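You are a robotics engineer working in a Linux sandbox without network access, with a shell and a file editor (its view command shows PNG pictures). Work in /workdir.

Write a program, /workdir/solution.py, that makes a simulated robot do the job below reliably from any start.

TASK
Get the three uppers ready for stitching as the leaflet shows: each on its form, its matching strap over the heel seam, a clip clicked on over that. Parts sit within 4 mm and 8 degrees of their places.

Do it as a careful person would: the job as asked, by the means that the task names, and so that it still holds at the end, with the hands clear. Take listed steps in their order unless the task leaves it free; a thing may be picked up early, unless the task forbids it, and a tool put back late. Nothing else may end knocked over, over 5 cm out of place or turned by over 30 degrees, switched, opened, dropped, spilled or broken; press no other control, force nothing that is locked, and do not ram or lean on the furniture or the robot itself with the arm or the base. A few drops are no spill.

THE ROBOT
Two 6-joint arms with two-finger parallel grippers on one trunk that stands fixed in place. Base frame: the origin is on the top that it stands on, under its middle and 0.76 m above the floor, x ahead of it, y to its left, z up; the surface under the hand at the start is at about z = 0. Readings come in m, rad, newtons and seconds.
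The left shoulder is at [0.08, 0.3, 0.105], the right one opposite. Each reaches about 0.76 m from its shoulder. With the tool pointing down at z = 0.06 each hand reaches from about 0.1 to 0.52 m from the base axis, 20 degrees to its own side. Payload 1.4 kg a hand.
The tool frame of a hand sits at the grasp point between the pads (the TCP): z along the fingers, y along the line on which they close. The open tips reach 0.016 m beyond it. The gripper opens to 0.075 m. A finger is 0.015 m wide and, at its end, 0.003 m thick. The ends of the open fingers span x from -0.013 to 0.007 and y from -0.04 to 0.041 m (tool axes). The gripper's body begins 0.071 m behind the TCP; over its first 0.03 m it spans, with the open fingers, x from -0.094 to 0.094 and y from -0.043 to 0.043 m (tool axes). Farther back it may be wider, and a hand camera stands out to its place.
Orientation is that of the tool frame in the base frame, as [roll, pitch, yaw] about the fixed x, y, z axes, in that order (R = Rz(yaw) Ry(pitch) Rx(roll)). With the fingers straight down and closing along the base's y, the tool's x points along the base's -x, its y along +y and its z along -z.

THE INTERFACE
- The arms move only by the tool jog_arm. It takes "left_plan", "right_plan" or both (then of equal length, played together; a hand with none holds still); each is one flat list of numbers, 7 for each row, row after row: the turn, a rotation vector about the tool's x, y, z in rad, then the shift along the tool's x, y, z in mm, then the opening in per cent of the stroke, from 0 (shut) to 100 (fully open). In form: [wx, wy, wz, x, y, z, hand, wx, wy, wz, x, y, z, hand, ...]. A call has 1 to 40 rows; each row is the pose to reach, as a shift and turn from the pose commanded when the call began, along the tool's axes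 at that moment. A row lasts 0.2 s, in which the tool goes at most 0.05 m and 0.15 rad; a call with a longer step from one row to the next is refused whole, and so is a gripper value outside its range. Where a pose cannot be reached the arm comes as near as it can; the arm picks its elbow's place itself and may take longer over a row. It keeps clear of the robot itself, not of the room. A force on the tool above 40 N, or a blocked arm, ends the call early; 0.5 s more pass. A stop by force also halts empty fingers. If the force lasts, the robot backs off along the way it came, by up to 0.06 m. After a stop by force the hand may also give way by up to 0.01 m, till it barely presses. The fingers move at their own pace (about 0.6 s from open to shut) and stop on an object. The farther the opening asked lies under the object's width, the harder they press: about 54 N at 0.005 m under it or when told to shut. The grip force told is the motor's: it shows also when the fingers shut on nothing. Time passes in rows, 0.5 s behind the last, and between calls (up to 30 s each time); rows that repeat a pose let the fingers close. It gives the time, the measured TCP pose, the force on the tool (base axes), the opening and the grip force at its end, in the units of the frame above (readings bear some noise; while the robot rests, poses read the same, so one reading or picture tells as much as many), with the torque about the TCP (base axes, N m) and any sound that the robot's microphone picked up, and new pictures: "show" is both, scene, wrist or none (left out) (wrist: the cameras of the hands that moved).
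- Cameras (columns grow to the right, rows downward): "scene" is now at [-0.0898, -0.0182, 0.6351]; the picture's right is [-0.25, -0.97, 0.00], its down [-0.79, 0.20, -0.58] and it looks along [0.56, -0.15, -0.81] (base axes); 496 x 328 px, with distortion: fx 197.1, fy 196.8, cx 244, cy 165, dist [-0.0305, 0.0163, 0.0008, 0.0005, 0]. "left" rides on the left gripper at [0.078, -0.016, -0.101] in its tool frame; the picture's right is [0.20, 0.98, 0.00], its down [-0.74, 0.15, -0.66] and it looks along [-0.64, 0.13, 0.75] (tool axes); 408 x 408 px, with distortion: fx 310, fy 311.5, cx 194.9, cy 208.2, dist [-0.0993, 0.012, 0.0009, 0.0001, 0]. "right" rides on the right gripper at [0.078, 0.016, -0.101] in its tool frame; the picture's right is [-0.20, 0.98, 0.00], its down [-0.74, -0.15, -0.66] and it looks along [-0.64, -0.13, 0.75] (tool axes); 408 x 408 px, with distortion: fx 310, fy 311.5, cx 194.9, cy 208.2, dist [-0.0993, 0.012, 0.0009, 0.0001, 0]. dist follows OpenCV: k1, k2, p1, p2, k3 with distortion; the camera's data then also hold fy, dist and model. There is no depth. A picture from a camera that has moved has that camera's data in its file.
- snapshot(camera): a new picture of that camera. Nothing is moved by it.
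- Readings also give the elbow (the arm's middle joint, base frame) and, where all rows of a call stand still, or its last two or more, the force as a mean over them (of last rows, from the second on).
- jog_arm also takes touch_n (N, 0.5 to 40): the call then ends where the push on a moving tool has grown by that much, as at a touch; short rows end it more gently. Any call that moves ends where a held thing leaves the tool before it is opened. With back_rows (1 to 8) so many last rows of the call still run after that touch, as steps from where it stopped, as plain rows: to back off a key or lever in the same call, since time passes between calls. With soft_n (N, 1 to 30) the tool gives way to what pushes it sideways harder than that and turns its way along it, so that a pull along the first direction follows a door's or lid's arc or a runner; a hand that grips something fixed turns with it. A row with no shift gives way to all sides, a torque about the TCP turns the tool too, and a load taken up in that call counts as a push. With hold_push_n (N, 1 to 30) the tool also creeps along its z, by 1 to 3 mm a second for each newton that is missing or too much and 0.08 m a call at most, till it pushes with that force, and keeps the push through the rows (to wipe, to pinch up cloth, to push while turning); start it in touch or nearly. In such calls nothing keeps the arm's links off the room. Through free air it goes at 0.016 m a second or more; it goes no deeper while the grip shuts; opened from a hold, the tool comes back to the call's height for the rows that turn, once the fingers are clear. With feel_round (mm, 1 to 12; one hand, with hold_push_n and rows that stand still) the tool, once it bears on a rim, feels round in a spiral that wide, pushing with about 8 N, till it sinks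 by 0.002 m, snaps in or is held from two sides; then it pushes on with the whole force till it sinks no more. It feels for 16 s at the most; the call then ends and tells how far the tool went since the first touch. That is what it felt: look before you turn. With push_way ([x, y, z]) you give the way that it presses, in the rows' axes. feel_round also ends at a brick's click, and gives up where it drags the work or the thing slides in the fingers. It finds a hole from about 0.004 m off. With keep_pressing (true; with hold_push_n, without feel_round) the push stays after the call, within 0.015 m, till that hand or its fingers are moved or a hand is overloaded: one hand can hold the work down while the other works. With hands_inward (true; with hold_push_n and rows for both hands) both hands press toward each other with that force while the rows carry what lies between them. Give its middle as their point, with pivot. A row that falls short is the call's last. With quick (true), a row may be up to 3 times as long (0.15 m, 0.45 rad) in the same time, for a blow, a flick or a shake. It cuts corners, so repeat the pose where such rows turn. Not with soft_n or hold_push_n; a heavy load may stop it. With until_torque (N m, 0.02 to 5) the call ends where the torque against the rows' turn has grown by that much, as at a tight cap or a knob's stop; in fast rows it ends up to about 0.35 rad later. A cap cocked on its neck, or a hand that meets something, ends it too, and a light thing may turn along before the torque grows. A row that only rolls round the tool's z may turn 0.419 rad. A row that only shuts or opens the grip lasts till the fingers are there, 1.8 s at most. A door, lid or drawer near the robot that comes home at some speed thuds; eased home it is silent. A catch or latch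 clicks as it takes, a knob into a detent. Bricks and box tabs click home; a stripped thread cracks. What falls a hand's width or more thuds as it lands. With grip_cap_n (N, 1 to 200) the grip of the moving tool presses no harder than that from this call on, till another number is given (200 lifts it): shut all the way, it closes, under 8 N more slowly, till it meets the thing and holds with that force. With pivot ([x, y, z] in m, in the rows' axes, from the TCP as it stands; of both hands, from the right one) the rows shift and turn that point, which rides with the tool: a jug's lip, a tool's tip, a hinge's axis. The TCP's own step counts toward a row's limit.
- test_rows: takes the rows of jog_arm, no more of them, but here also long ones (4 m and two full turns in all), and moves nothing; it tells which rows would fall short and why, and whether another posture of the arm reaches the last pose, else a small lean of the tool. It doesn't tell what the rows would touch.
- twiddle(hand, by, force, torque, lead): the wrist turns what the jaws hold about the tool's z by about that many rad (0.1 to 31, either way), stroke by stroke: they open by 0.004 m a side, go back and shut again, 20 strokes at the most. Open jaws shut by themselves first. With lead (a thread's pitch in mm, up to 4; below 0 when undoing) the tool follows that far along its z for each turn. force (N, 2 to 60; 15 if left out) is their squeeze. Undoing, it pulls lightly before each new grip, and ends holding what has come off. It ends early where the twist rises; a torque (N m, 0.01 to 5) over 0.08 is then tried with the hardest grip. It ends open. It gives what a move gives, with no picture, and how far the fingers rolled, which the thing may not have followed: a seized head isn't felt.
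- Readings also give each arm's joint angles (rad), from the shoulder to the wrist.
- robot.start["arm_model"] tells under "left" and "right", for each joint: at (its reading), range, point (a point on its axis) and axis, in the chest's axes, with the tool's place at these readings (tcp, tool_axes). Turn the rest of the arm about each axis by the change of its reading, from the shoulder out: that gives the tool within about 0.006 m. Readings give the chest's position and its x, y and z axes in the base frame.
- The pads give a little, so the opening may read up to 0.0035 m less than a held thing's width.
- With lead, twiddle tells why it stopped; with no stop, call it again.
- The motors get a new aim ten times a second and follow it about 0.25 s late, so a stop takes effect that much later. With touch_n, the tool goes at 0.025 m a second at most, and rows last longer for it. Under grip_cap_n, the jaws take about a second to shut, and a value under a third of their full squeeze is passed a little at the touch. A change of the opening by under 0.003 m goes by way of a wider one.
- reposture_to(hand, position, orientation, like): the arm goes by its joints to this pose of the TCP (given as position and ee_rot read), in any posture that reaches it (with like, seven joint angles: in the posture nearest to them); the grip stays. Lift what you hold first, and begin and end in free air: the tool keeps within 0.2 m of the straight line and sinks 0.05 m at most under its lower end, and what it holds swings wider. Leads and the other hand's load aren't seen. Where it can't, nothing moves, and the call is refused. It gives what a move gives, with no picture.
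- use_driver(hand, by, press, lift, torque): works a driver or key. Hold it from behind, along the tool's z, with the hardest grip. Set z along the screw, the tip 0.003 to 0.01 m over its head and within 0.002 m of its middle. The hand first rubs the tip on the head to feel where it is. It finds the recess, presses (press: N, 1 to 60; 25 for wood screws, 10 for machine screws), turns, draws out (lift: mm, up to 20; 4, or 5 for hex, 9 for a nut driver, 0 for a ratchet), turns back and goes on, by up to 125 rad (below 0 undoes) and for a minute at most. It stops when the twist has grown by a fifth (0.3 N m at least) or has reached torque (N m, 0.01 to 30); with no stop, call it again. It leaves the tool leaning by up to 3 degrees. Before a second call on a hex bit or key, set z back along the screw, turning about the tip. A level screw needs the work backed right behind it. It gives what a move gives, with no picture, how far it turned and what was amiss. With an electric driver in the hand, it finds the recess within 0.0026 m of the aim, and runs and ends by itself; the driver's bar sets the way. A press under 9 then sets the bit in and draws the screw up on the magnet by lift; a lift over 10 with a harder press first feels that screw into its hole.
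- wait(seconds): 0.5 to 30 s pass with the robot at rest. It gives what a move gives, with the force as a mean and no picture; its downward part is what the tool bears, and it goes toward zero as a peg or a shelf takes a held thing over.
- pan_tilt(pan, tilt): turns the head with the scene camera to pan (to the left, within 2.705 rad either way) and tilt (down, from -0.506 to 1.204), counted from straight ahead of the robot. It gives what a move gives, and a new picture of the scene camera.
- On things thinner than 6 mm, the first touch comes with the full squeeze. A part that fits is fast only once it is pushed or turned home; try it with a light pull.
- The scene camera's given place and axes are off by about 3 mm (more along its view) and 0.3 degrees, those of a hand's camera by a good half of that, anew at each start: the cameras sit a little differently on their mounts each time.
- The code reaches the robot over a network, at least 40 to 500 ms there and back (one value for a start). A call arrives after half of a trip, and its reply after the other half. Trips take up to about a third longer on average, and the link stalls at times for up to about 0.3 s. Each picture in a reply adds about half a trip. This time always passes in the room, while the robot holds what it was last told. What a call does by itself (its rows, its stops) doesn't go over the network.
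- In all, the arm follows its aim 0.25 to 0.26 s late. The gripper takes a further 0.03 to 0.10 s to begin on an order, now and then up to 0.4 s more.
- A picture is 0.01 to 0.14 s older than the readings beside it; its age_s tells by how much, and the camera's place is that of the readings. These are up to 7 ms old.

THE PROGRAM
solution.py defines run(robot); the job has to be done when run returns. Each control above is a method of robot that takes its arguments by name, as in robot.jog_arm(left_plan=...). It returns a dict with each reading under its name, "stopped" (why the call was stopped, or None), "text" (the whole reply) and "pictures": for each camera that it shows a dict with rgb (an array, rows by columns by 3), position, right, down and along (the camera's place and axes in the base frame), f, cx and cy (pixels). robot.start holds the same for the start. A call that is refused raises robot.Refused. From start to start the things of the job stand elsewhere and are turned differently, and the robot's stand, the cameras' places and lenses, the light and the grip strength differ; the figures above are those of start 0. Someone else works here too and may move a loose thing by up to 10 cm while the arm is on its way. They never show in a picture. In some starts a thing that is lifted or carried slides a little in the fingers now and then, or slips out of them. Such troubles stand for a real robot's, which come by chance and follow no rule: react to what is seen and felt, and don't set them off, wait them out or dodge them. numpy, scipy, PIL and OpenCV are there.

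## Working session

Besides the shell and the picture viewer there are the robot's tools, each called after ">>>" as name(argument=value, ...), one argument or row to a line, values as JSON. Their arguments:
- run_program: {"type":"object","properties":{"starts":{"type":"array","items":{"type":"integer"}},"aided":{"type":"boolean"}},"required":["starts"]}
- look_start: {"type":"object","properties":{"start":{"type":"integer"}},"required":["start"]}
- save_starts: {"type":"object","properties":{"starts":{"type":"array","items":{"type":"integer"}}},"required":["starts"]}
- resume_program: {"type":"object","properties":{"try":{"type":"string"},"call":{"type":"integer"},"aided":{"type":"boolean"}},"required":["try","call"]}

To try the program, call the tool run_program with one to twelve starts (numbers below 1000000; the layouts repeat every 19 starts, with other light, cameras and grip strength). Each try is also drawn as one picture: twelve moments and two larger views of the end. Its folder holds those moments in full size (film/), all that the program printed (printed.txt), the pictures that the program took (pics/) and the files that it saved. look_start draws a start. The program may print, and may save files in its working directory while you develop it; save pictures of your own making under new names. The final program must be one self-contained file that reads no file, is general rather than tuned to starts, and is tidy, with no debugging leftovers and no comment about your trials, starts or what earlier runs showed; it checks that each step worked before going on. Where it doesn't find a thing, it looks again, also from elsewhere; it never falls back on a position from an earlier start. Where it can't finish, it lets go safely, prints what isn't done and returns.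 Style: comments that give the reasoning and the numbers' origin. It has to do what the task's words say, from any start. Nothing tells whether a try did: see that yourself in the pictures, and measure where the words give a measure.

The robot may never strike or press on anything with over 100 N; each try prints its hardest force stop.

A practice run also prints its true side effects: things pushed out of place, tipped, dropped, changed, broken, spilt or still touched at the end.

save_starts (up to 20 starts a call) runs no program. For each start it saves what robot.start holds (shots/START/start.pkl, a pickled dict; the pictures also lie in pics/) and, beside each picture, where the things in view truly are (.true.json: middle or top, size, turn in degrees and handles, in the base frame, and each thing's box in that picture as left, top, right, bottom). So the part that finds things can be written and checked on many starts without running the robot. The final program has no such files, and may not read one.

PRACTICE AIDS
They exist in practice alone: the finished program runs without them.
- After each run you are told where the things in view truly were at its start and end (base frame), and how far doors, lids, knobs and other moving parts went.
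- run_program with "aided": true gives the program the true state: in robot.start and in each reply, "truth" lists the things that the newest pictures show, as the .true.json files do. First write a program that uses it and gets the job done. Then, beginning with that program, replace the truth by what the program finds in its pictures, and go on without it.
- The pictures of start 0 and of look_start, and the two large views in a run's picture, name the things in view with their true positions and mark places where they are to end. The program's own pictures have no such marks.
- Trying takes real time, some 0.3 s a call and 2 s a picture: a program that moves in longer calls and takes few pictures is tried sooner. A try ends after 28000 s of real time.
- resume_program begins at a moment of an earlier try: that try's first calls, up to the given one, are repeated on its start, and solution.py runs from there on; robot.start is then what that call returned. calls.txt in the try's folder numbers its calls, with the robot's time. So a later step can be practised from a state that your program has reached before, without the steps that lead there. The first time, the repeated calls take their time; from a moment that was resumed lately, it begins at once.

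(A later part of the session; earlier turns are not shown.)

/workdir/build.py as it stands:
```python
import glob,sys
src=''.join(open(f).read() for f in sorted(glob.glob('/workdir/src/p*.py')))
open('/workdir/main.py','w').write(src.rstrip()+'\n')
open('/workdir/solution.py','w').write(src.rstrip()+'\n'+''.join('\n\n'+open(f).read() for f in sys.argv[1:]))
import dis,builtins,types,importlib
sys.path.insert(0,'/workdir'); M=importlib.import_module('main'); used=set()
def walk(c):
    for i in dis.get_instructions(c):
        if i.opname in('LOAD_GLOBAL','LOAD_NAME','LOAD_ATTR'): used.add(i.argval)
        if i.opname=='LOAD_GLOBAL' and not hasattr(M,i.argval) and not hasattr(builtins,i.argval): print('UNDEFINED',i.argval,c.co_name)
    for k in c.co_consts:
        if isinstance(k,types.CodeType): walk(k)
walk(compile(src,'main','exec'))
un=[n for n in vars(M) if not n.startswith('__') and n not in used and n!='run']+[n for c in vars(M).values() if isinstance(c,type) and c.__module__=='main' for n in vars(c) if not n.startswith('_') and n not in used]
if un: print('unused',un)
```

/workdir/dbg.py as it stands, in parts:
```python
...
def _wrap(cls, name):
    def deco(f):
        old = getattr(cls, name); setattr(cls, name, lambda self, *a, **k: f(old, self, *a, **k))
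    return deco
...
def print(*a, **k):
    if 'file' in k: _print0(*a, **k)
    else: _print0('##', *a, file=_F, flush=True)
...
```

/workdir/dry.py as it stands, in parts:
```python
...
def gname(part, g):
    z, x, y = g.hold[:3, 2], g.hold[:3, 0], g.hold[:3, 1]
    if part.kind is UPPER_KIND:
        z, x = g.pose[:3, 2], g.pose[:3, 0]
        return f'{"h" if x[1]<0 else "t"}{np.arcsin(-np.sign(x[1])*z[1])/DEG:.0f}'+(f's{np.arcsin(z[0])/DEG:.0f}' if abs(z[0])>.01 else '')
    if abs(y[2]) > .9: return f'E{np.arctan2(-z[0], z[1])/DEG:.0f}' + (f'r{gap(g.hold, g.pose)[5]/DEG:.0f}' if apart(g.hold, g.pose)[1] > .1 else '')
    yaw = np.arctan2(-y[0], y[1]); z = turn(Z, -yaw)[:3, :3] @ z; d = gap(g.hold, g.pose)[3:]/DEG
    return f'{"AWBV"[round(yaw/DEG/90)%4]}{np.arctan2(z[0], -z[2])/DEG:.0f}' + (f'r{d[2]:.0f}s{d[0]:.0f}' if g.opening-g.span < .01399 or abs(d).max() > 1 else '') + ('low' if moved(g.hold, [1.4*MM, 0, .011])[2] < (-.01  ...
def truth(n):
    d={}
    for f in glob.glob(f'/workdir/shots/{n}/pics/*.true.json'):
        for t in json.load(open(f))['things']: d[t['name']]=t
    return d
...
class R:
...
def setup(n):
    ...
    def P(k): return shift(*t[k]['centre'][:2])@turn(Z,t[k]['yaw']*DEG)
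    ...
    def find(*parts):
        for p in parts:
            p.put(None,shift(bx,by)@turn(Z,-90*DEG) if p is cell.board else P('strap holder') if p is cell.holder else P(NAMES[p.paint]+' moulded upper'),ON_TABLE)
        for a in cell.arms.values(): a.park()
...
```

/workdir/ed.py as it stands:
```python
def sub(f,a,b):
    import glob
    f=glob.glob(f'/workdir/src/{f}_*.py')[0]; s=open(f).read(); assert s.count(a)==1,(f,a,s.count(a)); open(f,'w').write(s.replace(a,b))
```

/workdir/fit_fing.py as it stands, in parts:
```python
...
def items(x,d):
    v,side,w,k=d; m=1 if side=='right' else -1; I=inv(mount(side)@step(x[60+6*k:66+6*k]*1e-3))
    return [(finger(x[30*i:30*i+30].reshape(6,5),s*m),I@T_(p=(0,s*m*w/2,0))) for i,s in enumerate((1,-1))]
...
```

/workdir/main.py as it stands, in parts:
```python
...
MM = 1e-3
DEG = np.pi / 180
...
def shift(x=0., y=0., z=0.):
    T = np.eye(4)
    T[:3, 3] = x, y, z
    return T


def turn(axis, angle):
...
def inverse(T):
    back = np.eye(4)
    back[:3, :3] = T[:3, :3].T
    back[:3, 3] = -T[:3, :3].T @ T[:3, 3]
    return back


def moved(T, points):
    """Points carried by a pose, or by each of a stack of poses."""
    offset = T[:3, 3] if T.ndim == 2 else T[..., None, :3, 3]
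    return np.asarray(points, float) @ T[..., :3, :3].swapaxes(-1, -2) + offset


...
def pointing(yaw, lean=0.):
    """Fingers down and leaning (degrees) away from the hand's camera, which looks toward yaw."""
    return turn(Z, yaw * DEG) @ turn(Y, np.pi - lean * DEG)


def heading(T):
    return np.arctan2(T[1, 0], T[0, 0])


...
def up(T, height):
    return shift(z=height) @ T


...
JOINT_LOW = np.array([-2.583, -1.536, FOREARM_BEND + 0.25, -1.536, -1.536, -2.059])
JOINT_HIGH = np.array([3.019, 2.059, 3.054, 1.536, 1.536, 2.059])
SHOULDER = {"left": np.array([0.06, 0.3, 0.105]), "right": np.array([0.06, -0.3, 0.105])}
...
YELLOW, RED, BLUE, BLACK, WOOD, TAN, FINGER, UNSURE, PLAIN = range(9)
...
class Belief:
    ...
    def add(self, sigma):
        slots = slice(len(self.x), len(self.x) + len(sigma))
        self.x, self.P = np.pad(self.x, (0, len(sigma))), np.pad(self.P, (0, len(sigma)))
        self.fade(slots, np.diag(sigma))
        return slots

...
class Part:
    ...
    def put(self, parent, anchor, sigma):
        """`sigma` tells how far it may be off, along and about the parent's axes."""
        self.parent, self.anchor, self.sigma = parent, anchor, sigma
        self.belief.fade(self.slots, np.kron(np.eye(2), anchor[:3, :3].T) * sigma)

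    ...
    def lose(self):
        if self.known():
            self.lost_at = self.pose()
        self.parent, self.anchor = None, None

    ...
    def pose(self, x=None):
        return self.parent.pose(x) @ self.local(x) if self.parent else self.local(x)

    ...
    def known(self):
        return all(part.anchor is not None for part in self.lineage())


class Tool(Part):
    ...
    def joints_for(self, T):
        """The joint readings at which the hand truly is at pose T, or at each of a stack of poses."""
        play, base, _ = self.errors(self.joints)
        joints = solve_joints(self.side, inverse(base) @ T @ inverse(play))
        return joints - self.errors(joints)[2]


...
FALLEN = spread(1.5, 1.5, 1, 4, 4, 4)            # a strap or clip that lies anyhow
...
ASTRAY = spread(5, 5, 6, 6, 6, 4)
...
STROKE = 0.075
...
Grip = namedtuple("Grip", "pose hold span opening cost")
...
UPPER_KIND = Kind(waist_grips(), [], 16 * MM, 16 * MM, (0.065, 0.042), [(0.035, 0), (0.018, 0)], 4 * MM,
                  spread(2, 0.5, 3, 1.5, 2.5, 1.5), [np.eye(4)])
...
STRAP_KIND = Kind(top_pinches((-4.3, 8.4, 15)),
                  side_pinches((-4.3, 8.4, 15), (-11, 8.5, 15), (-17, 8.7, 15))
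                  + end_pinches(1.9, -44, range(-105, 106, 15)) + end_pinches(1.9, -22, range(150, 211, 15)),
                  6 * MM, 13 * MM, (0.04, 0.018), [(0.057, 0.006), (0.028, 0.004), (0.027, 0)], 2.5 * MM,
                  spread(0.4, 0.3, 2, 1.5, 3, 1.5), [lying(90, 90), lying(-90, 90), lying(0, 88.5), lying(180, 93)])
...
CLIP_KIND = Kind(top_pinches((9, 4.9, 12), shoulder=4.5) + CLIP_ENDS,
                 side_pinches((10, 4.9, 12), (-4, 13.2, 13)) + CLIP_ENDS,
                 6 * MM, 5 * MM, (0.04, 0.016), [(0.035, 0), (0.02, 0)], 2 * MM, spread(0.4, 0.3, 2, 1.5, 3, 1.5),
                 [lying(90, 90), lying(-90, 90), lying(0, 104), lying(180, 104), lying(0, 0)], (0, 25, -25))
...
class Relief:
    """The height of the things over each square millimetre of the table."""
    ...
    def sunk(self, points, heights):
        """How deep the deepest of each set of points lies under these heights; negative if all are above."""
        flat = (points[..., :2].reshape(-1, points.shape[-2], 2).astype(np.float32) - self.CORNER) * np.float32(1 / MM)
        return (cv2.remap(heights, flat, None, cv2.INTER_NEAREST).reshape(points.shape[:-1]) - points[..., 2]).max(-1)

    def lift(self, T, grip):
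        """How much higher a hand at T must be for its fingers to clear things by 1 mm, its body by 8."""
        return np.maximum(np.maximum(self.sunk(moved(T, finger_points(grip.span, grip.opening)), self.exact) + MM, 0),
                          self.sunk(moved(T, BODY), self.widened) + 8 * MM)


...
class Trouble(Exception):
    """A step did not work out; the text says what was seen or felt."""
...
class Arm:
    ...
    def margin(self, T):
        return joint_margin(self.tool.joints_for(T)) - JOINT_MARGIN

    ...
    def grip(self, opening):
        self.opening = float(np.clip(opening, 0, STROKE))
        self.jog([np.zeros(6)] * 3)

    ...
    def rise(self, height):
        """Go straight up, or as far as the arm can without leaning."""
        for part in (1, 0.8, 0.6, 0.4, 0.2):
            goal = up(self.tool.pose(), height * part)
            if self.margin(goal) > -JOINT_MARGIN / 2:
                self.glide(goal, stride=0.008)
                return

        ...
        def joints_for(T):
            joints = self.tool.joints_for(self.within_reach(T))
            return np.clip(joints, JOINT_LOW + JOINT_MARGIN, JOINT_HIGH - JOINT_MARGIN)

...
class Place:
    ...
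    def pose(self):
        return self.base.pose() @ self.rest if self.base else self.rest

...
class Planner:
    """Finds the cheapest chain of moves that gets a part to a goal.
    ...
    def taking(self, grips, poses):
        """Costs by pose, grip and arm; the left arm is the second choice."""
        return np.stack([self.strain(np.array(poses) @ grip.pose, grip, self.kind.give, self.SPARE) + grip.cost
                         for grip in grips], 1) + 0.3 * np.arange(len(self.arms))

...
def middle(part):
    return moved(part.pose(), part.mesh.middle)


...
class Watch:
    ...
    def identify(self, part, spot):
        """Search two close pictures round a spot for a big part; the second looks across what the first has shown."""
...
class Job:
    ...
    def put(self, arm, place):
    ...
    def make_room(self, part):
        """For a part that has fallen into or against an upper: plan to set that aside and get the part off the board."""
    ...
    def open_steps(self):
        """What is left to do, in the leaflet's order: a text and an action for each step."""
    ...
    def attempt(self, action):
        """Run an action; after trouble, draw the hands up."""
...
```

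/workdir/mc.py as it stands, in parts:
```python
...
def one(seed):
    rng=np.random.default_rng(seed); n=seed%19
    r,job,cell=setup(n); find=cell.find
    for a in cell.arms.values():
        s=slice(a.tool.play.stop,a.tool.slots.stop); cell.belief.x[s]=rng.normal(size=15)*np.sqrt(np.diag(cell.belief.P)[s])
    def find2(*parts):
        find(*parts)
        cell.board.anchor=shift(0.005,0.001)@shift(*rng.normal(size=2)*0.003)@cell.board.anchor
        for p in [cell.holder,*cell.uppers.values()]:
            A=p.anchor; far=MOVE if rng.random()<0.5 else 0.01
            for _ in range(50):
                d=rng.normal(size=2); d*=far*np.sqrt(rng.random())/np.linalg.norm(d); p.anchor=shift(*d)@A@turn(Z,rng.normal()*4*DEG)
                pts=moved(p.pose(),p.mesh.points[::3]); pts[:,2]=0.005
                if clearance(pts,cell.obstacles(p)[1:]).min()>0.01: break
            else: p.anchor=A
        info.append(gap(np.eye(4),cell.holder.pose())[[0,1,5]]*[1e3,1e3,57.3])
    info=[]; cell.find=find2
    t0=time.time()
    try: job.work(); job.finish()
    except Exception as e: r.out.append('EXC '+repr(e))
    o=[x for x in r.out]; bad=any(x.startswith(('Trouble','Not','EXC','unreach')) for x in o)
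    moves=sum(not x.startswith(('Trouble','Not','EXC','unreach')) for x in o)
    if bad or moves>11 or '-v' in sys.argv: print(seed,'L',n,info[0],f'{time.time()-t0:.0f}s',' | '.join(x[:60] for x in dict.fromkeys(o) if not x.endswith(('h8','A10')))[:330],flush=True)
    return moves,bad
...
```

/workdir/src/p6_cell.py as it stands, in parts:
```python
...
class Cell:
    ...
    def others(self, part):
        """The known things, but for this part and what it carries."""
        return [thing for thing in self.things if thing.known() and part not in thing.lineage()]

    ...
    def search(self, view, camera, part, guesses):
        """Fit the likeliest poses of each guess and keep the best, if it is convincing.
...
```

```bash
cd /workdir; export OMP_NUM_THREADS=1 OPENBLAS_NUM_THREADS=1; cat > t.py <<'E'
from dry import *
for n in range(19):
    r,job,cell=setup(n); cell.find(cell.board,cell.holder,*cell.uppers.values()); o=[]
    for p in [cell.holder,*cell.uppers.values()]:
        T=p.pose(); d=T[:2,3]-SHOULDER['right'][:2]; o.append(f'{p.name[:3]} ({T[0,3]*1e3:.0f},{T[1,3]*1e3:.0f}) toe{(heading(T)/DEG+270)%360-180:.0f} r{np.hypot(*d)*1e3:.0f} b{np.arctan2(d[1],d[0])/DEG:.0f}')
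    print(n,cell.board.pose()[:2,3]*1e3,' | '.join(o))
E
python3 t.py; timeout 560 python3 mc.py 38 76 0.1
```

```text
0 [ 340. -229.] hol (228,-579) toe-4 r326 b-59 | red (389,-581) toe-68 r433 b-41 | bla (319,6) toe2 r401 b50 | blu (364,168) toe5 r558 b57
1 [ 340. -330.] hol (255,-675) toe35 r423 b-63 | red (467,-684) toe-97 r560 b-43 | bla (351,-70) toe1 r371 b38 | blu (195,117) toe151 r438 b72
2 [ 340. -380.] hol (262,-675) toe29 r426 b-62 | red (405,-665) toe-87 r502 b-47 | bla (313,-87) toe3 r331 b40 | blu (298,133) toe-58 r494 b61
3 [ 290. -229.] hol (175,-524) toe-3 r252 b-63 | red (319,-593) toe-77 r391 b-49 | bla (309,16) toe-3 r402 b52 | blu (229,157) toe-6 r487 b70
4 [ 340. -280.] hol (164,-550) toe38 r271 b-67 | red (402,-553) toe-69 r425 b-36 | bla (339,19) toe2 r424 b49 | blu (308,166) toe9 r528 b62
5 [ 340. -229.] hol (158,-515) toe-28 r236 b-65 | red (403,-593) toe-73 r451 b-41 | bla (303,12) toe-1 r395 b52 | blu (346,170) toe13 r550 b59
6 [ 340. -280.] hol (240,-620) toe0 r367 b-61 | red (477,-633) toe-84 r534 b-39 | bla (349,-42) toe0 r387 b42 | blu (223,150) toe-39 r479 b70
7 [ 340. -280.] hol (174,-554) toe3 r278 b-66 | red (406,-543) toe-90 r423 b-35 | bla (197,-19) toe178 r313 b64 | blu (201,194) toe91 r514 b74
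8 [ 340. -229.] hol (216,-595) toe32 r334 b-62 | red (422,-599) toe-98 r470 b-40 | bla (297,-30) toe3 r359 b49 | blu (269,156) toe46 r502 b65
9 [ 340. -229.] hol (230,-521) toe22 r279 b-52 | red (484,-551) toe-89 r493 b-31 | bla (336,10) toe4 r415 b48 | blu (288,151) toe-11 r505 b63
10 [ 340. -280.] hol (158,-503) toe-21 r225 b-64 | red (337,-593) toe-111 r403 b-47 | bla (348,25) toe0 r434 b48 | blu (329,214) toe28 r580 b62
11 [ 290. -330.] hol (59,-611) toe-32 r311 b-90 | red (248,-675) toe-64 r419 b-63 | bla (302,-64) toe4 r338 b44 | blu (287,77) toe-165 r440 b59
12 [ 340. -229.] hol (145,-528) toe-5 r243 b-70 | red (532,-549) toe-81 r534 b-28 | bla (334,8) toe3 r412 b48 | blu (332,213) toe-48 r581 b62
13 [ 340. -229.] hol (135,-530) toe-8 r242 b-72 | red (445,-597) toe-104 r486 b-38 | bla (361,20) toe0 r439 b47 | blu (296,147) toe-11 r505 b62
14 [ 290. -280.] hol (194,-609) toe-37 r337 b-67 | red (420,-600) toe-80 r469 b-40 | bla (199,-25) toe16 r308 b63 | blu (133,143) toe-161 r449 b81
15 [ 340. -229.] hol (132,-508) toe10 r220 b-71 | red (348,-568) toe-110 r393 b-43 | bla (291,25) toe4 r399 b55 | blu (322,221) toe4 r583 b63
16 [ 340. -229.] hol (258,-583) toe-27 r345 b-55 | red (437,-550) toe-99 r452 b-34 | bla (280,12) toe2 r382 b55 | blu (258,216) toe-10 r553 b69
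17 [ 290. -229.] hol (155,-507) toe-13 r228 b-65 | red (427,-583) toe-75 r463 b-38 | bla (295,52) toe13 r423 b56 | blu (302,227) toe7 r580 b65
18 [ 340. -330.] hol (266,-609) toe14 r371 b-56 | red (431,-670) toe-71 r524 b-45 | bla (286,-81) toe3 r315 b44 | blu (206,82) toe-22 r409 b69
58 L 1 [ 326. -734.  -62.] 16s Trouble: no grip gets the red upper from where it is to its  | Not done: the red upper on its form; the red strap over its 
```

```bash
cd /workdir; export OMP_NUM_THREADS=1 OPENBLAS_NUM_THREADS=1; cat > e1.py <<'E'
from ed import sub
sub('p4b','''    Far out the arm can only come at a slant; the closing pads then roll the upper by half of it."""
    grips = []
    for yaw, lean, slant in itertools.product((90, -90), (8, 0, 16, -8, 22), (0, 8, -8, 15, -15, 22, -22)):
        pose, hold = [shift(0, -0.035, 0.023) @ turn(Y, angle * DEG) @ pointing(yaw, lean) for angle in (slant, slant / 2)]
        if yaw > 0 or lean <= 8:  # else the crank would come down on the heel
            grips.append(Grip(pose, hold, 0.054, STROKE, abs(lean - 8) / 100 + (slant / 12) ** 2 + 0.1 * (yaw < 0)))
    return grips
''','''    Far out the arm can only come at a slant; the closing pads then roll the upper by half of it.
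    Nearer the heel the hand can lean more without touching the rim, and so reaches 50 mm farther still."""
    waist, heel = shift(0, -0.035, 0.023), shift(0, -0.075, 0.028)
    stances = [(waist, yaw, lean, 0.1 * (yaw < 0)) for yaw in (90, -90) for lean in (8, 0, 16, -8, 22)]
    stances += [(heel, 90, lean, 1) for lean in (8, 22, 32)]
    return [Grip(*[spot @ turn(Y, angle * DEG) @ pointing(yaw, lean) for angle in (slant, slant / 2)], 0.054, STROKE,
                 cost + abs(lean - 8) / 100 + (slant / 12) ** 2)
            for spot, yaw, lean, cost in stances for slant in (0, 8, -8, 15, -15, 22, -22)]
''')
sub('p8','''            self.cell.find(part)
        elif''','''            self.cell.find(part)
            # The head's camera takes it to lie on the table; where it would sink into something, it lies on that.
            if part.known() and self.sunken(part) and not self.identify(part, middle(part)):
                part.lose()
        elif''')
sub('p8','''    def seek(self, part):''','''    def sunken(self, part):
        relief = Relief(self.cell.others(part))
        return relief.sunk(moved(part.pose(), part.mesh.points), relief.narrowed) > 5 * MM

    def seek(self, part):''')
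sub('p9','''                except Trouble:
                    self.make_room(part)
                    raise
''','''                except Trouble:
                    self.make_room(part)
                    part.lose()  # a new look may show it otherwise
                    raise
''')
E
python3 e1.py; python3 build.py dbg.py; sed -i 's/^        return f.{"h" if x\[1\]<0 else "t"}/        return ("H" if g.pose[1,3]<-.05 else "")+f'"'"'{"h" if x[1]<0 else "t"}/' dry.py dbg.py; grep -n '"H"' dry.py dbg.py | cut -c1-120; sed -i 's/^    t0=time.time()$/    t0=time.time(); job.watch.seek=lambda p:(_ for _ in ()).throw(KeyError(p.name))/' mc.py; python3 build.py dbg.py; (python3 mc.py 38 114 0.1 > v/mc.txt 2>&1 &) ; sleep 570; cat v/mc.txt
```

```text
unused ['poses', 'shifts']
dry.py:10:        return ("H" if g.pose[1,3]<-.05 else "")+f'{"h" if x[1]<0 else "t"}{np.arcsin(-np.sign(x[1])*z[1])/DEG
dbg.py:12:        return ("H" if g.pose[1,3]<-.05 else "")+f'{"h" if x[1]<0 else "t"}{np.arcsin(-np.sign(x[1])*z[1])/DEG
unused ['poses', 'shifts']
38 L 0 [ 225. -573.  -87.] 14s bluU h22s-7^1 | EXC KeyError('red strap')
39 L 1 [ 187. -706.  -53.] 15s EXC KeyError('red strap')
41 L 3 [ 174. -518.  -97.] 15s bluU h8s-8 | EXC KeyError('red strap')
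40 L 2 [ 215. -680.  -64.] 26s bluUL h8>[356.  43.] | EXC KeyError('red strap')
42 L 4 [ 129. -524.  -52.] 14s bluU h22 | EXC KeyError('red strap')
43 L 5 [ 187. -534. -125.] 13s bluU h22 | EXC KeyError('red strap')
44 L 6 [ 236. -618.  -86.] 15s bluU h-8s-8 | redU h8s-8 | EXC KeyError('red strap')
45 L 7 [ 172. -555.  -84.] 13s bluU h16 | EXC KeyError('red strap')
46 L 8 [ 190. -664.  -51.] 15s blaU h8^7 | redU h-8s-15^4 | EXC KeyError('red strap')
47 L 9 [ 190. -604.  -70.] 13s bluU h8s-8 | redU h22s-7^1 | EXC KeyError('red strap')
48 L 10 [  87. -573. -107.] 14s bluU Hh22s-7 | EXC KeyError('red strap')
49 L 11 [  60. -566. -118.] 28s bluU t16>[243.  94.] | EXC KeyError('red strap')
50 L 12 [ 212. -535.  -94.] 32s bluUL h8>[296. 133.] | redU h-8s-22^8 | EXC KeyError('red strap')
51 L 13 [ 135. -532.  -98.] 15s bluU h16 | redU h22s-7^1 | EXC KeyError('red strap')
53 L 15 [ 117. -493.  -85.] 12s bluU h16s-8^1 | EXC KeyError('red strap')
52 L 14 [ 166. -679. -126.] 22s blaU h-8 | bluU t22>[189. 142.] | redU h16s-8^1 | EXC KeyError('red strap')
54 L 16 [ 256. -586. -120.] 10s bluU h8s-8 | redU h-8 | EXC KeyError('red strap')
56 L 18 [ 271. -603.  -77.] 11s redU h22s-7^1 | EXC KeyError('red strap')
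55 L 17 [ 154. -561. -103.] 23s bluUL h8>[310. 129.] | redU h0 | EXC KeyError('red strap')
58 L 1 [ 326. -734.  -62.] 8s Trouble: no grip gets the red upper from where it is to its  | EXC KeyError('red upper')
57 L 0 [ 234. -574. -103.] 18s bluUL h8>[298. 133.] | redU h8^6 | EXC KeyError('red strap')
59 L 2 [ 275. -712.  -62.] 10s bluU h0 | EXC KeyError('red strap')
60 L 3 [  77. -503. -102.] 12s bluU h-8s-15^4 | EXC KeyError('red strap')
61 L 4 [ 137. -540.  -51.] 11s bluU h16 | EXC KeyError('red strap')
62 L 5 [ 154. -488. -115.] 13s bluU h16s-8^1 | redU h16 | EXC KeyError('red strap')
63 L 6 [ 238. -624.  -94.] 13s redU h22 | EXC KeyError('red strap')
64 L 7 [ 257. -564.  -84.] 15s blaU h-8 | bluU h16 | EXC KeyError('red strap')
65 L 8 [ 180. -532.  -53.] 15s bluU h16 | EXC KeyError('red strap')
66 L 9 [ 238. -526.  -71.] 9s bluU h-8s-15^4 | redU h16 | EXC KeyError('red strap')
68 L 11 [  55. -610. -123.] 10s bluU h0 | EXC KeyError('red strap')
67 L 10 [ 106. -536. -108.] 15s bluU h22s-7^1 | EXC KeyError('red strap')
70 L 13 [ 187. -542. -103.] 14s bluU h22s-7^1 | redU h22s-7^1 | EXC KeyError('red strap')
71 L 14 [ 203. -610. -124.] 14s blaU h-8 | redU h0 | EXC KeyError('red strap')
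69 L 12 [ 152. -530. -101.] 32s bluUL h8>[355. 132.] | redU h-8s-22^8 | EXC KeyError('red strap')
73 L 16 [ 255. -589. -112.] 13s bluU h-8s-15^4 | EXC KeyError('red strap')
72 L 15 [ 130. -491.  -81.] 14s bluU Hh22s-7 | EXC KeyError('red strap')
75 L 18 [ 258. -616.  -74.] 11s redU h22 | EXC KeyError('red strap')
74 L 17 [ 164. -510. -104.] 13s bluU h16s-14^5 | EXC KeyError('red strap')
76 L 0 [ 248. -641.  -98.] 11s bluU h16s-8^1 | EXC KeyError('red strap')
77 L 1 [ 259. -672.  -59.] 18s bluU h16 | redU h16s-21^9 | EXC KeyError('red strap')
78 L 2 [ 254. -678.  -63.] 12s bluU h-8 | redU h22s-7^1 | EXC KeyError('red strap')
79 L 3 [ 175. -524.  -95.] 11s EXC KeyError('red strap')
80 L 4 [  67. -568.  -53.] 11s bluU h16 | EXC KeyError('red strap')
81 L 5 [ 155. -510. -115.] 11s bluU h16 | EXC KeyError('red strap')
82 L 6 [ 243. -659.  -88.] 13s bluU h0s-8 | redU h16 | EXC KeyError('red strap')
83 L 7 [ 175. -556.  -86.] 12s blaU h-8 | EXC KeyError('red strap')
84 L 8 [ 217. -589.  -56.] 12s blaU h8^7 | bluU h16 | EXC KeyError('red strap')
85 L 9 [ 224. -524.  -68.] 13s bluU h8s-8 | redU h-8s-8 | EXC KeyError('red strap')
86 L 10 [  81. -529. -118.] 12s bluU h16 | EXC KeyError('red strap')
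87 L 11 [  40. -688. -121.] 21s bluU t8>[248.  91.] | EXC KeyError('red strap')
88 L 12 [ 228. -533.  -96.] 29s bluUL h8>[298. 129.] | redU h-8s-22^8 | EXC KeyError('red strap')
89 L 13 [  39. -542. -100.] 12s redU h0 | EXC KeyError('red strap')
90 L 14 [ 215. -670. -124.] 12s blaU h-8 | bluU h-8 | redU h16 | EXC KeyError('red strap')
91 L 15 [ 135. -500.  -81.] 20s bluUL h-8>[239. 134.] | EXC KeyError('red strap')
92 L 16 [ 222. -676. -110.] 18s bluUL h8>[296. 133.] | EXC KeyError('red strap')
93 L 17 [ 162. -507. -103.] 10s bluU h16s-14^5 | EXC KeyError('red strap')
94 L 18 [ 273. -609.  -75.] 11s redU h22s-7^1 | EXC KeyError('red strap')
95 L 0 [ 206. -659.  -94.] 11s bluU h22s-7^1 | EXC KeyError('red strap')
96 L 1 [ 222. -760.  -55.] 10s redU h22s-7^1 | EXC KeyError('red strap')
98 L 3 [ 196. -544.  -93.] 11s EXC KeyError('red strap')
97 L 2 [ 230. -747.  -59.] 24s bluU t22>[295.  36.] | redU h16s-8^1 | EXC KeyError('red strap')
99 L 4 [ 147. -500.  -58.] 12s bluU h16 | EXC KeyError('red strap')
100 L 5 [ 138. -558. -117.] 14s bluU h22 | EXC KeyError('red strap')
101 L 6 [ 242. -626.  -89.] 14s redU h16 | EXC KeyError('red strap')
102 L 7 [ 176. -549.  -86.] 10s blaU h0 | EXC KeyError('red strap')
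103 L 8 [ 213. -631.  -60.] 11s redU h8s-15^5 | EXC KeyError('red strap')
104 L 9 [ 244. -538.  -68.] 12s bluU h22 | redU h16 | EXC KeyError('red strap')
105 L 10 [ 158. -503. -111.] 14s bluU h22s-7^1v9 | EXC KeyError('red strap')
107 L 12 [ 170. -601.  -88.] 11s bluU h-8s-15^4 | EXC KeyError('red strap')
106 L 11 [  55. -608. -124.] 25s bluU t8>[242.  28.] | EXC KeyError('red strap')
108 L 13 [ 125. -580. -104.] 11s bluU h22s-7^1 | redU h16s-8^1 | EXC KeyError('red strap')
109 L 14 [ 183. -654. -129.] 11s blaU h-8 | bluU h-8 | redU h0 | EXC KeyError('red strap')
110 L 15 [ 119. -581.  -73.] 10s bluU Hh22s-7 | EXC KeyError('red strap')
111 L 16 [ 261. -580. -124.] 13s bluU h8s-8 | EXC KeyError('red strap')
112 L 17 [ 179. -552. -101.] 11s bluU h22s-7^1 | EXC KeyError('red strap')
113 L 18 [ 261. -611.  -74.] 10s redU Hh22 | EXC KeyError('red strap')
runs 76 bad 76 moves Counter({3: 62, 4: 13, 2: 1})
```

```bash
cd /workdir; export OMP_NUM_THREADS=1 OPENBLAS_NUM_THREADS=1; sed -i 's/job.watch.seek=lambda p:(_ for _ in ()).throw(KeyError(p.name))/sk=job.watch.seek; job.watch.seek=lambda p:sk(p) if p.lost_at is None else (_ for _ in ()).throw(KeyError(p.name))/' mc.py; cat > t.py <<'E'
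from dry import *
for n in (12,1):
    r,job,cell=setup(n); cell.find(cell.board,cell.holder,*cell.uppers.values()); p=cell.uppers[RED]; P=Planner(cell,p)
    g=p.kind.grips; T=np.array([p.pose()@x.pose for x in g]); a=P.arms[0]
    m0,m1=a.margin(T),a.margin(up(T,0.018)); c=P.taking(g,[p.pose()])[0,:,0]
    for k in np.argsort(-np.minimum(m0,m1))[:9]:
        j=a.tool.joints_for(up(T[k],0.018)); print(n,gname(p,g[k]),f'{m0[k]:.2f} {m1[k]:.2f} j{np.minimum(j-JOINT_LOW,JOINT_HIGH-j).argmin()+1} lift {P.relief.lift(T[k],g[k])*1e3:.0f} cost {c[k]:.1f}',end=' | ')
    print()
E
python3 t.py; (python3 mc.py 38 114 0.1 > v/mc.txt 2>&1 &)
```

```text
12 Hh22s-20 0.98 0.98 j4 lift 4 cost inf | 12 h22s-20 1.00 0.96 j3 lift 9 cost inf | 12 Hh32s-19 0.94 0.94 j6 lift 14 cost inf | 12 Hh32s-13 0.96 0.93 j4 lift 9 cost inf | 12 h16s-21 0.90 0.86 j4 lift 9 cost inf | 12 Hh22s-14 0.85 0.79 j4 lift 0 cost inf | 12 Hh8s-22 0.83 0.77 j4 lift 4 cost inf | 12 h22s-14 0.83 0.77 j4 lift 5 cost inf | 12 Hh32s-7 0.80 0.74 j4 lift 3 cost inf | 
1 Hh32s-19 0.94 0.94 j6 lift 4 cost inf | 1 Hh22s-20 0.96 0.91 j3 lift 4 cost inf | 1 Hh32s-13 0.91 0.87 j4 lift 0 cost inf | 1 h22s-20 0.83 0.78 j3 lift 9 cost inf | 1 Hh22s-14 0.77 0.72 j4 lift 0 cost inf | 1 Hh8s-22 0.73 0.68 j3 lift 4 cost 4.9 | 1 h16s-21 0.72 0.67 j3 lift 9 cost 4.6 | 1 Hh32s-7 0.72 0.66 j4 lift 0 cost inf | 1 h22s-14 0.63 0.57 j3 lift 5 cost inf | 
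```

```bash
cd /workdir; cat > t.py <<'E'
from dry import *
for n in range(19):
    t=truth(n); r,job,cell=setup(n); cell.find(cell.board); L=t['leaflet']
    print(n, moved(inverse(cell.board.pose()),L['centre'])*1e3, L['yaw'], np.array(L['size'])*1e3, end=' | ')
print({k:v for k,v in L.items() if k not in('box',)})
E
python3 t.py; ls shots/12/pics
```

```text
0 [-13. 258. 135.] -88.0 [420. 183. 270.] | 1 [-33. 253. 135.] -89.0 [420. 183. 270.] | 2 [-20. 254. 135.] -88.0 [420. 183. 270.] | 3 [ -8. 259. 135.] -92.0 [420. 183. 270.] | 4 [-34. 264. 135.] -90.0 [420. 183. 270.] | 5 [-28. 255. 135.] -89.0 [420. 183. 270.] | 6 [-14. 266. 135.] -90.0 [420. 183. 270.] | 7 [-13. 258. 135.] -87.0 [420. 183. 270.] | 8 [  7. 258. 135.] -91.0 [420. 183. 270.] | 9 [-35. 258. 135.] -88.0 [420. 183. 270.] | 10 [-24. 252. 135.] -89.0 [420. 183. 270.] | 11 [-11. 256. 135.] -93.0 [420. 183. 270.] | 12 [-50. 255. 135.] -87.0 [420. 183. 270.] | 13 [  6. 255. 135.] -89.0 [420. 183. 270.] | 14 [-37. 261. 135.] -92.0 [420. 183. 270.] | 15 [  5. 252. 135.] -90.0 [420. 183. 270.] | 16 [-26. 266. 135.] -90.0 [420. 183. 270.] | 17 [ -3. 259. 135.] -90.0 [420. 183. 270.] | 18 [-18. 252. 135.] -91.0 [420. 183. 270.] | {'name': 'leaflet', 'centre': [0.592, -0.312, 0.135], 'size': [0.42, 0.183, 0.27], 'yaw': -91.0, 'tilt': 0, 'foot_top_z': [0.0, 0.27]}
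000_left.json
000_left.png
000_left.true.json
000_right.json
000_right.png
000_right.true.json
000_scene.json
000_scene.png
000_scene.true.json
```

View /workdir/shots/12/pics/000_scene.png

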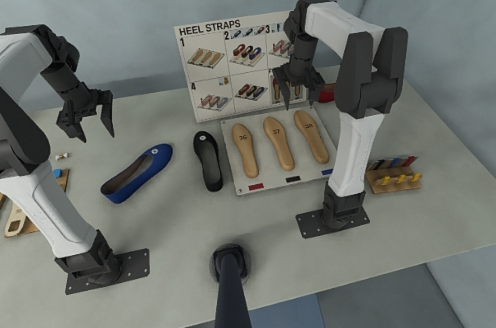

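```bash
cd /workdir; sleep 560; cat v/mc.txt | cut -c1-260
```

```text
58 L 1 [ 326. -734.  -62.] 6s Trouble: no grip gets the red upper from where it is to its  | EXC KeyError('red upper')
```

```bash
cd /workdir; sleep 300; cat v/mc.txt | cut -c1-260
```

```text
58 L 1 [ 326. -734.  -62.] 6s Trouble: no grip gets the red upper from where it is to its  | EXC KeyError('red upper')
```

```bash
cd /workdir; cat v/mc.txt | cut -c1-260; pgrep -f mc.py | wc -l; cat > e1.py <<'E'
from ed import sub
sub('p6','''        if self.board.known():  # the leaflet stands behind the board's toe end and leans away from it
''','''        if self.board.known():  # the leaflet, 0.42 m wide, stands behind the board a little to the left and leans away
''')
sub('p6','np.array([-0.24, 0, -0.05]), np.array([0.24, 0.2, 0.3])','np.array([-0.265, 0, -0.05]), np.array([0.222, 0.2, 0.3])')
sub('p9','''        if abs(arm.width / grip.span - 1) > 0.3:
            width = arm.width
            arm.grip(grip.opening)
            raise Trouble(f"the fingers closed to {width / MM:.1f} mm on the {part.name}")
''','''        if abs(arm.width / grip.span - 1) > 0.3:
            trouble = Trouble(f"the fingers closed to {arm.width / MM:.1f} mm on the {part.name}")
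            if fallen and arm.width > MM:  # any hold will do to get it to where it is easier to take
                arm.held, arm.grasp, self.fumbles = part, grip._replace(span=arm.width), self.FUMBLES
                part.put(arm.tool, inverse(grip.hold), ASTRAY)
            else:
                arm.grip(grip.opening)
            raise trouble
''')
sub('p9','''stops on the way and failed ones included
''','''stops on the way and failed ones included
    FUMBLES = 3  # troubles with a part in the fingers after which it is set down and taken anew
''')
sub('p9','self.fumbles < 3','self.fumbles < self.FUMBLES')
sub('p9','self.fumbles >= 3','self.fumbles >= self.FUMBLES')
sub('p9','''                if arm.tool.pose()[2, 3] < 0.11:
                    with contextlib.suppress(Trouble):
                        arm.rise(0.04)''','''                height = arm.tool.pose()[2, 3]
                if height < 0.11:
                    with contextlib.suppress(Trouble):
                        arm.rise(max(0.04, 0.09 - height))  # clear of the 60 mm high heels''')
E
python3 e1.py; cat > drop.py <<'E'
# ---- development only: lets carried parts go at a random moment
_RNG = np.random.default_rng(int(_tm.time() * 1e3) % 2**31)
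_DROPS = {}
_SHARE = {STRAP_KIND: 0.6, CLIP_KIND: 0.35, UPPER_KIND: 0.35}
@_wrap(Job, 'put')
def _(old, self, arm, place):
    part = arm.held
    if part not in _DROPS:
        _DROPS[part] = _RNG.random() if _RNG.random() < _SHARE[part.kind] else None
    old(self, arm, place)
@_wrap(Cell, 'call')
def _(old, self, control, **k):
    for s, arm in self.arms.items():
        if s + '_plan' in k and _DROPS.get(arm.held) is not None and len(k[s + '_plan']) > 28:
            rows = np.reshape(k[s + '_plan'], (-1, 7)); n = int(np.clip((_DROPS[arm.held] * 1.1) * len(rows), 0, len(rows) - 1)); _DROPS[arm.held] = None
            rows = np.vstack([rows[:n + 1], rows[n], rows[n], rows[n], rows[n], rows[n]]); rows[n:n + 3, 6] = 100 * arm.grasp.opening / STROKE
            k[s + '_plan'] = rows.ravel().tolist(); print('FORCED drop', arm.held.name, 'row', n)
    return old(self, control, **k)
@_wrap(Job, 'open_steps')
def _(old, self):
    for text, action in old(self):
        if text not in _SKIP: yield text, action
_SKIP, _TRIED = set(), Counter()
def _work(self):
    for text, action in iter(lambda: next(self.open_steps(), None), None):
        _TRIED[text] += 1
        if _TRIED[text] > 14 or len(_LOG) > 900: print('Not done GIVEN UP', text); _SKIP.add(text); _TRIED[text] = 0
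        else: self.attempt(action)
        if len(_SKIP) > 0: return
Job.work = _work
E
sleep 200; cat v/mc.txt | cut -c1-260
```

```text
58 L 1 [ 326. -734.  -62.] 6s Trouble: no grip gets the red upper from where it is to its  | EXC KeyError('red upper')
3
58 L 1 [ 326. -734.  -62.] 6s Trouble: no grip gets the red upper from where it is to its  | EXC KeyError('red upper')
```

```bash
cd /workdir; python3 - <<'E'
from ed import sub
sub('p9','''        if place.footing is FALLEN:  # it topples as it is let go, so it must be looked for
            part.lose()
''','''        if place.footing is FALLEN:  # it topples as it is let go, so it must be looked for
            part.lose()
            self.failed[part].clear()
''')
E
sleep 240; cat v/mc.txt | cut -c1-260; ps aux | grep mc.py | head -4 | cut -c1-120
```

```text
58 L 1 [ 326. -734.  -62.] 6s Trouble: no grip gets the red upper from where it is to its  | EXC KeyError('red upper')
runs 76 bad 1 moves Counter({10: 39, 9: 27, 11: 9, 2: 1})
agent     7047  0.0  0.0   4164  2548 ?        R    02:02   0:00 grep mc.py
```

```bash
cd /workdir; python3 build.py dbg.py drop.py; rm -rf runs/026_start58/.link runs/026_start59/.link
```

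```text
unused ['poses', 'shifts']
```

>>> run_program(
  starts=[60,61,69,70],
)

```text
start 60: the program ran to its end; ended at 1397 s after 809 calls; force stops 0; side effects: none; picture: runs/027_start60/film.png
truly, at the start (base frame, m): red moulded upper middle [0.319, -0.593, 0.027], turned -167.0 degrees; red folded strap middle [0.198, -0.572, 0.043], turned -93.0 degrees; black moulded upper middle [0.309, 0.016, 0.028], turned -93.0 degrees; black folded strap middle [0.202, -0.478, 0.043], turned -93.0 degrees; blue moulded upper middle [0.229, 0.157, 0.029], turned -96.0 degrees; blue folded strap middle [0.2, -0.525, 0.043], turned -93.0 degrees; binding clip middle [0.152, -0.476, 0.04], turned -93.0 degrees; binding clip middle [0.15, -0.523, 0.04], turned -93.0 degrees; binding clip middle [0.148, -0.57, 0.04], turned -93.0 degrees; leaflet middle [0.549, -0.221, 0.135], turned -92.0 degrees; white bow middle [0.4, 0.475, 0.005], turned -82.0 degrees; parts rest middle [0.25, 0.512, 0.008], turned -90.0 degrees; steel shank middle [0.19, 0.47, 0.017], turned -90.0 degrees; right insole middle [0.245, 0.55, 0.017], turned -90.0 degrees; strap holder middle [0.175, -0.524, 0.032], turned -93.0 degrees
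truly, at the end (base frame, m): red moulded upper middle [0.29, -0.115, 0.039], turned -89.0 degrees; black moulded upper middle [0.295, -0.23, 0.04], turned -90.0 degrees; black folded strap middle [0.178, -0.229, 0.047], turned -90.0 degrees; blue moulded upper middle [0.296, -0.344, 0.041], turned -90.0 degrees; binding clip middle [0.176, -0.116, 0.068], turned 90.0 degrees; binding clip middle [0.178, -0.23, 0.07], turned 90.0 degrees; binding clip middle [0.175, -0.344, 0.072], turned -90.0 degrees; strap holder middle [0.175, -0.524, 0.032], turned -93.0 degrees; white bow middle [0.4, 0.475, 0.005], turned -82.0 degrees; leaflet middle [0.549, -0.221, 0.135], turned -92.0 degrees
red upper has moved. | red upper has moved. | black strap has left the fingers. | clip has left the fingers. | clip has left the fingers. | All three uppers are ready for stitching.

start 61: the program ran to its end; ended at 2110 s after 763 calls; force stops 0; side effects: none; picture: runs/027_start61/film.png
truly, at the start (base frame, m): red moulded upper middle [0.402, -0.553, 0.027], turned -159.0 degrees; black moulded upper middle [0.339, 0.019, 0.028], turned -88.0 degrees; black folded strap middle [0.154, -0.498, 0.043], turned -52.0 degrees; blue moulded upper middle [0.308, 0.166, 0.029], turned -81.0 degrees; blue folded strap middle [0.183, -0.535, 0.043], turned -52.0 degrees; binding clip middle [0.115, -0.529, 0.04], turned -52.0 degrees; binding clip middle [0.144, -0.566, 0.04], turned -52.0 degrees; binding clip middle [0.173, -0.603, 0.04], turned -52.0 degrees; gel heel pad middle [0.375, 0.47, 0.018], turned -90.0 degrees; leaflet middle [0.604, -0.246, 0.135], turned -90.0 degrees; white bow middle [0.45, 0.475, 0.005], turned -82.0 degrees; parts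 rest middle [0.3, 0.512, 0.008], turned -90.0 degrees; right insole middle [0.295, 0.55, 0.017], turned -90.0 degrees; strap holder middle [0.164, -0.55, 0.032], turned -52.0 degrees
truly, at the end (base frame, m): red moulded upper middle [0.341, -0.116, 0.039], turned -90.0 degrees; black moulded upper middle [0.344, -0.231, 0.04], turned -90.0 degrees; blue moulded upper middle [0.42, -0.059, 0.052], turned -123.0 degrees; blue folded strap middle [0.183, -0.535, 0.043], turned -52.0 degrees; binding clip middle [0.115, -0.529, 0.04], turned -52.0 degrees; binding clip middle [0.144, -0.566, 0.04], turned -52.0 degrees; binding clip middle [0.173, -0.603, 0.04], turned -52.0 degrees; forefoot cushion middle [0.313, 0.47, 0.017], turned -90.0 degrees; steel shank middle [0.24, 0.47, 0.017], turned -90.0 degrees; gel heel pad middle [0.375, 0.47, 0.018], turned -90.0 degrees; parts rest middle [0.3, 0.512, 0.008], turned -90.0 degrees; right insole middle [0.295, 0.55, 0.017], turned -90.0 degrees; strap holder middle [0.164, -0.55, 0.032], turned -52.0 degrees; white bow middle [0.45, 0.475, 0.005], turned -82.0 degrees; right cup sole middle [0.3, 0.647, 0.007], turned -88.0 degrees; low heel middle [0.458, 0.647, 0.007], turned -86.0 degrees
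red strap is nowhere to be seen. | red strap is nowhere to be seen. | red strap is nowhere to be seen. | red strap is nowhere to be seen. | Not done GIVEN UP the red strap over its seam | Not done: the black strap over its seam; the blue strap over its seam;

start 69: the program ran to its end; ended at 860 s after 497 calls; force stops 0; side effects: none; picture: runs/027_start69/film.png
truly, at the start (base frame, m): red moulded upper middle [0.532, -0.549, 0.027], turned -171.0 degrees; red folded strap middle [0.166, -0.577, 0.043], turned -95.0 degrees; black moulded upper middle [0.334, 0.008, 0.028], turned -87.0 degrees; black folded strap middle [0.174, -0.483, 0.043], turned -95.0 degrees; blue moulded upper middle [0.332, 0.213, 0.029], turned -138.0 degrees; blue folded strap middle [0.17, -0.53, 0.043], turned -95.0 degrees; binding clip middle [0.125, -0.479, 0.04], turned -95.0 degrees; binding clip middle [0.12, -0.526, 0.04], turned -95.0 degrees; binding clip middle [0.116, -0.572, 0.04], turned -95.0 degrees; gel heel pad middle [0.375, 0.47, 0.018], turned -90.0 degrees; white bow middle [0.45, 0.475, 0.005], turned -82.0 degrees; leaflet middle [0.595, -0.179, 0.135], turned -87.0 degrees; parts rest middle [0.3, 0.512, 0.008], turned -90.0 degrees; strap holder middle [0.145, -0.528, 0.032], turned -95.0 degrees
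truly, at the end (base frame, m): red moulded upper middle [0.341, -0.115, 0.039], turned -90.0 degrees; red folded strap middle [0.227, -0.117, 0.046], turned -89.0 degrees; black moulded upper middle [0.343, -0.229, 0.04], turned -90.0 degrees; black folded strap middle [0.225, -0.229, 0.047], turned -90.0 degrees; blue moulded upper middle [0.347, -0.344, 0.041], turned -90.0 degrees; blue folded strap middle [0.226, -0.343, 0.049], turned -92.0 degrees; binding clip middle [0.227, -0.116, 0.068], turned 90.0 degrees; binding clip middle [0.226, -0.23, 0.07], turned 90.0 degrees; binding clip middle [0.226, -0.344, 0.072], turned -92.0 degrees; forefoot cushion middle [0.313, 0.47, 0.017], turned -90.0 degrees; steel shank middle [0.24, 0.47, 0.017], turned -90.0 degrees; gel heel pad middle [0.375, 0.47, 0.018], turned -90.0 degrees; parts rest middle [0.3, 0.512, 0.008], turned -90.0 degrees; right insole middle [0.295, 0.55, 0.017], turned -90.0 degrees; strap holder middle [0.144, -0.528, 0.032], turned -95.0 degrees; white bow middle [0.45, 0.475, 0.005], turned -82.0 degrees
blue upper is not where it was. | clip has left the fingers. | All three uppers are ready for stitching.

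start 70: the program ran to its end; ended at 966 s after 504 calls; force stops 0; side effects: none; picture: runs/027_start70/film.png
truly, at the start (base frame, m): red moulded upper middle [0.445, -0.597, 0.027], turned 166.0 degrees; red folded strap middle [0.154, -0.58, 0.043], turned -98.0 degrees; black moulded upper middle [0.361, 0.02, 0.028], turned -90.0 degrees; black folded strap middle [0.166, -0.487, 0.043], turned -98.0 degrees; blue moulded upper middle [0.296, 0.147, 0.029], turned -101.0 degrees; blue folded strap middle [0.16, -0.534, 0.043], turned -98.0 degrees; binding clip middle [0.116, -0.481, 0.04], turned -98.0 degrees; binding clip middle [0.11, -0.527, 0.04], turned -98.0 degrees; binding clip middle [0.104, -0.574, 0.04], turned -98.0 degrees; leaflet middle [0.595, -0.235, 0.135], turned -89.0 degrees; gel heel pad middle [0.375, 0.47, 0.018], turned -90.0 degrees; white bow middle [0.45, 0.475, 0.005], turned -82.0 degrees; parts rest middle [0.3, 0.512, 0.008], turned -90.0 degrees; right insole middle [0.295, 0.55, 0.017], turned -90.0 degrees; strap holder middle [0.135, -0.53, 0.032], turned -98.0 degrees
truly, at the end (base frame, m): red moulded upper middle [0.341, -0.114, 0.039], turned -90.0 degrees; black moulded upper middle [0.345, -0.23, 0.04], turned -90.0 degrees; black folded strap middle [0.227, -0.229, 0.047], turned -90.0 degrees; blue moulded upper middle [0.349, -0.345, 0.041], turned -90.0 degrees; blue folded strap middle [0.228, -0.343, 0.049], turned -91.0 degrees; binding clip middle [0.226, -0.114, 0.068], turned 90.0 degrees; binding clip middle [0.227, -0.231, 0.07], turned 90.0 degrees; binding clip middle [0.228, -0.345, 0.072], turned -91.0 degrees; forefoot cushion middle [0.313, 0.47, 0.017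], turned -90.0 degrees; steel shank middle [0.24, 0.47, 0.017], turned -90.0 degrees; gel heel pad middle [0.375, 0.47, 0.018], turned -90.0 degrees; parts rest middle [0.3, 0.512, 0.008], turned -90.0 degrees; right insole middle [0.295, 0.55, 0.017], turned -90.0 degrees; strap holder middle [0.135, -0.53, 0.032], turned -97.0 degrees; white bow middle [0.45, 0.475, 0.005], turned -82.0 degrees; right cup sole middle [0.3, 0.647, 0.007], turned -88.0 degrees
red upper has left the fingers. | red strap has left the fingers. | All three uppers are ready for stitching.
```

```bash
cd /workdir; cat > ev2.sh <<'E'
#!/bin/bash
# recovery story of a run
awk '/FORCED|left the fingers|Trouble/{on=1} on' runs/$1/trace.txt | grep "^## \(take\|put\|Trouble\|FORCED\|Not\)\|search.*upper" | grep -v "left the fingers" | python3 -c "
import sys,re
for l in sys.stdin:
    l=re.sub(r'-?\d+\.\d*',lambda m:str(round(float(m[0]))),l); l=re.sub(r'( \d+/\d+){3,}',' ..',l); print(l.replace(' right','').replace(' tilt 0','').replace('None','-').strip())" | sed 's/  */ /g; s/## //; s/Trouble: the/!/; s/from where it is to its place//; s/\[ /[/; s/ \]/]/' | uniq -c | sed 's/^ *1 //' | cut -c1-${2:-170}
E
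./ev2.sh 027_start61 | head -50; echo; ./ev2.sh 027_start60 | head -32
```

```text
FORCED drop black upper row 2
search18 c36 black upper True 8s 27/27 27/27 - [342 23 0 0 0 -89] sig 0
take black upper h8 from - [342 23 0 0 0 -89]
put black upper on board [344 -231 12 0 0 -90]
take blue upper h22 from - [313 172 0 0 0 -81]
put blue upper on board [348 -346 12 0 0 -90]
take red upper h8 from - [400 -548 0 0 0 -159]
put red upper on board [340 -115 12 0 0 -90]
take red strap A15 from holder [215 -576 63 1 0 -51]
put red strap on blue upper [226 -343 70 0 0 -90]
FORCED drop red strap row 12
take red strap B25 from - [230 -331 77 -42 -32 -92]
put red strap on red upper [225 -114 67 0 0 -90]
search65 c192 red upper False 21s ..
! red upper is not where it was.
put red strap on holder [215 -573 64 0 0 129]
! holder is not where it was.
put red strap on holder [216 -566 64 0 0 128]
! holder is not where it was.
put red strap on - [353 12 44 -4 0 -132]
search78 c220 red upper True 6s .. - [351 -114 0 0 0 -89] sig 0
search81 c222 red upper True 21s .. board [340 -115 12 0 0 -90] sig 0
search84 c224 red upper True 24s .. board [341 -116 12 0 0 -90] sig 0
     10 ! red strap is nowhere to be seen.
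Not done GIVEN UP the red strap over its seam
Not done: the black strap over its seam; the blue strap over its seam; a clip on the red upper; a clip on the black upper; a clip on the blue upper; the last look at all 

! red upper has moved.
take red upper h8 from - [348 -640 3 1 0 -167]
! red upper has moved.
take red upper h8 from - [361 -667 4 2 0 -168]
put red upper on board [290 -107 12 0 0 -90]
take red strap A5 from holder [200 -566 64 1 0 -92]
put red strap on black upper [177 -221 68 0 0 -90]
take red strap B0 from black upper [177 -221 68 0 0 -90]
put red strap on red upper [175 -106 67 0 0 -90]
take black strap A5 from holder [203 -471 64 1 0 -92]
put black strap on black upper [178 -221 68 0 0 -90]
FORCED drop black strap row 3
take black strap W70 from - [254 -474 5 -72 83 -62]
put black strap on - [306 -521 4 -84 48 -46]
take black strap W70 from - [308 -522 5 -83 48 -46]
put black strap on - [307 -521 4 -84 48 -46]
take black strap W70 from - [307 -522 4 -85 49 -45]
put black strap on - [307 -521 4 -84 48 -46]
take black strap W70 from - [308 -521 5 -80 52 -42]
put black strap on holder [202 -566 64 0 0 -93]
take black strap A5 from holder [202 -565 64 0 0 -92]
put black strap on black upper [180 -222 68 0 0 -90]
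take blue strap A5 from holder [203 -519 64 0 0 -92]
put blue strap on blue upper [178 -337 70 0 0 -90]
take clip A0 from holder [155 -470 40 0 -2 -91]
put clip on red upper [177 -107 69 0 0 90]
FORCED drop clip row 20
take clip A-75r0s0 from - [366 -280 18 -17 -89 -17]
put clip on holder [155 -470 40 1 0 -93] tilt -48
take clip A0 from holder [155 -468 40 0 0 -92]
put clip on red upper [177 -107 69 0 0 90]
take clip A0 from holder [153 -518 40 0 -1 -92]
```

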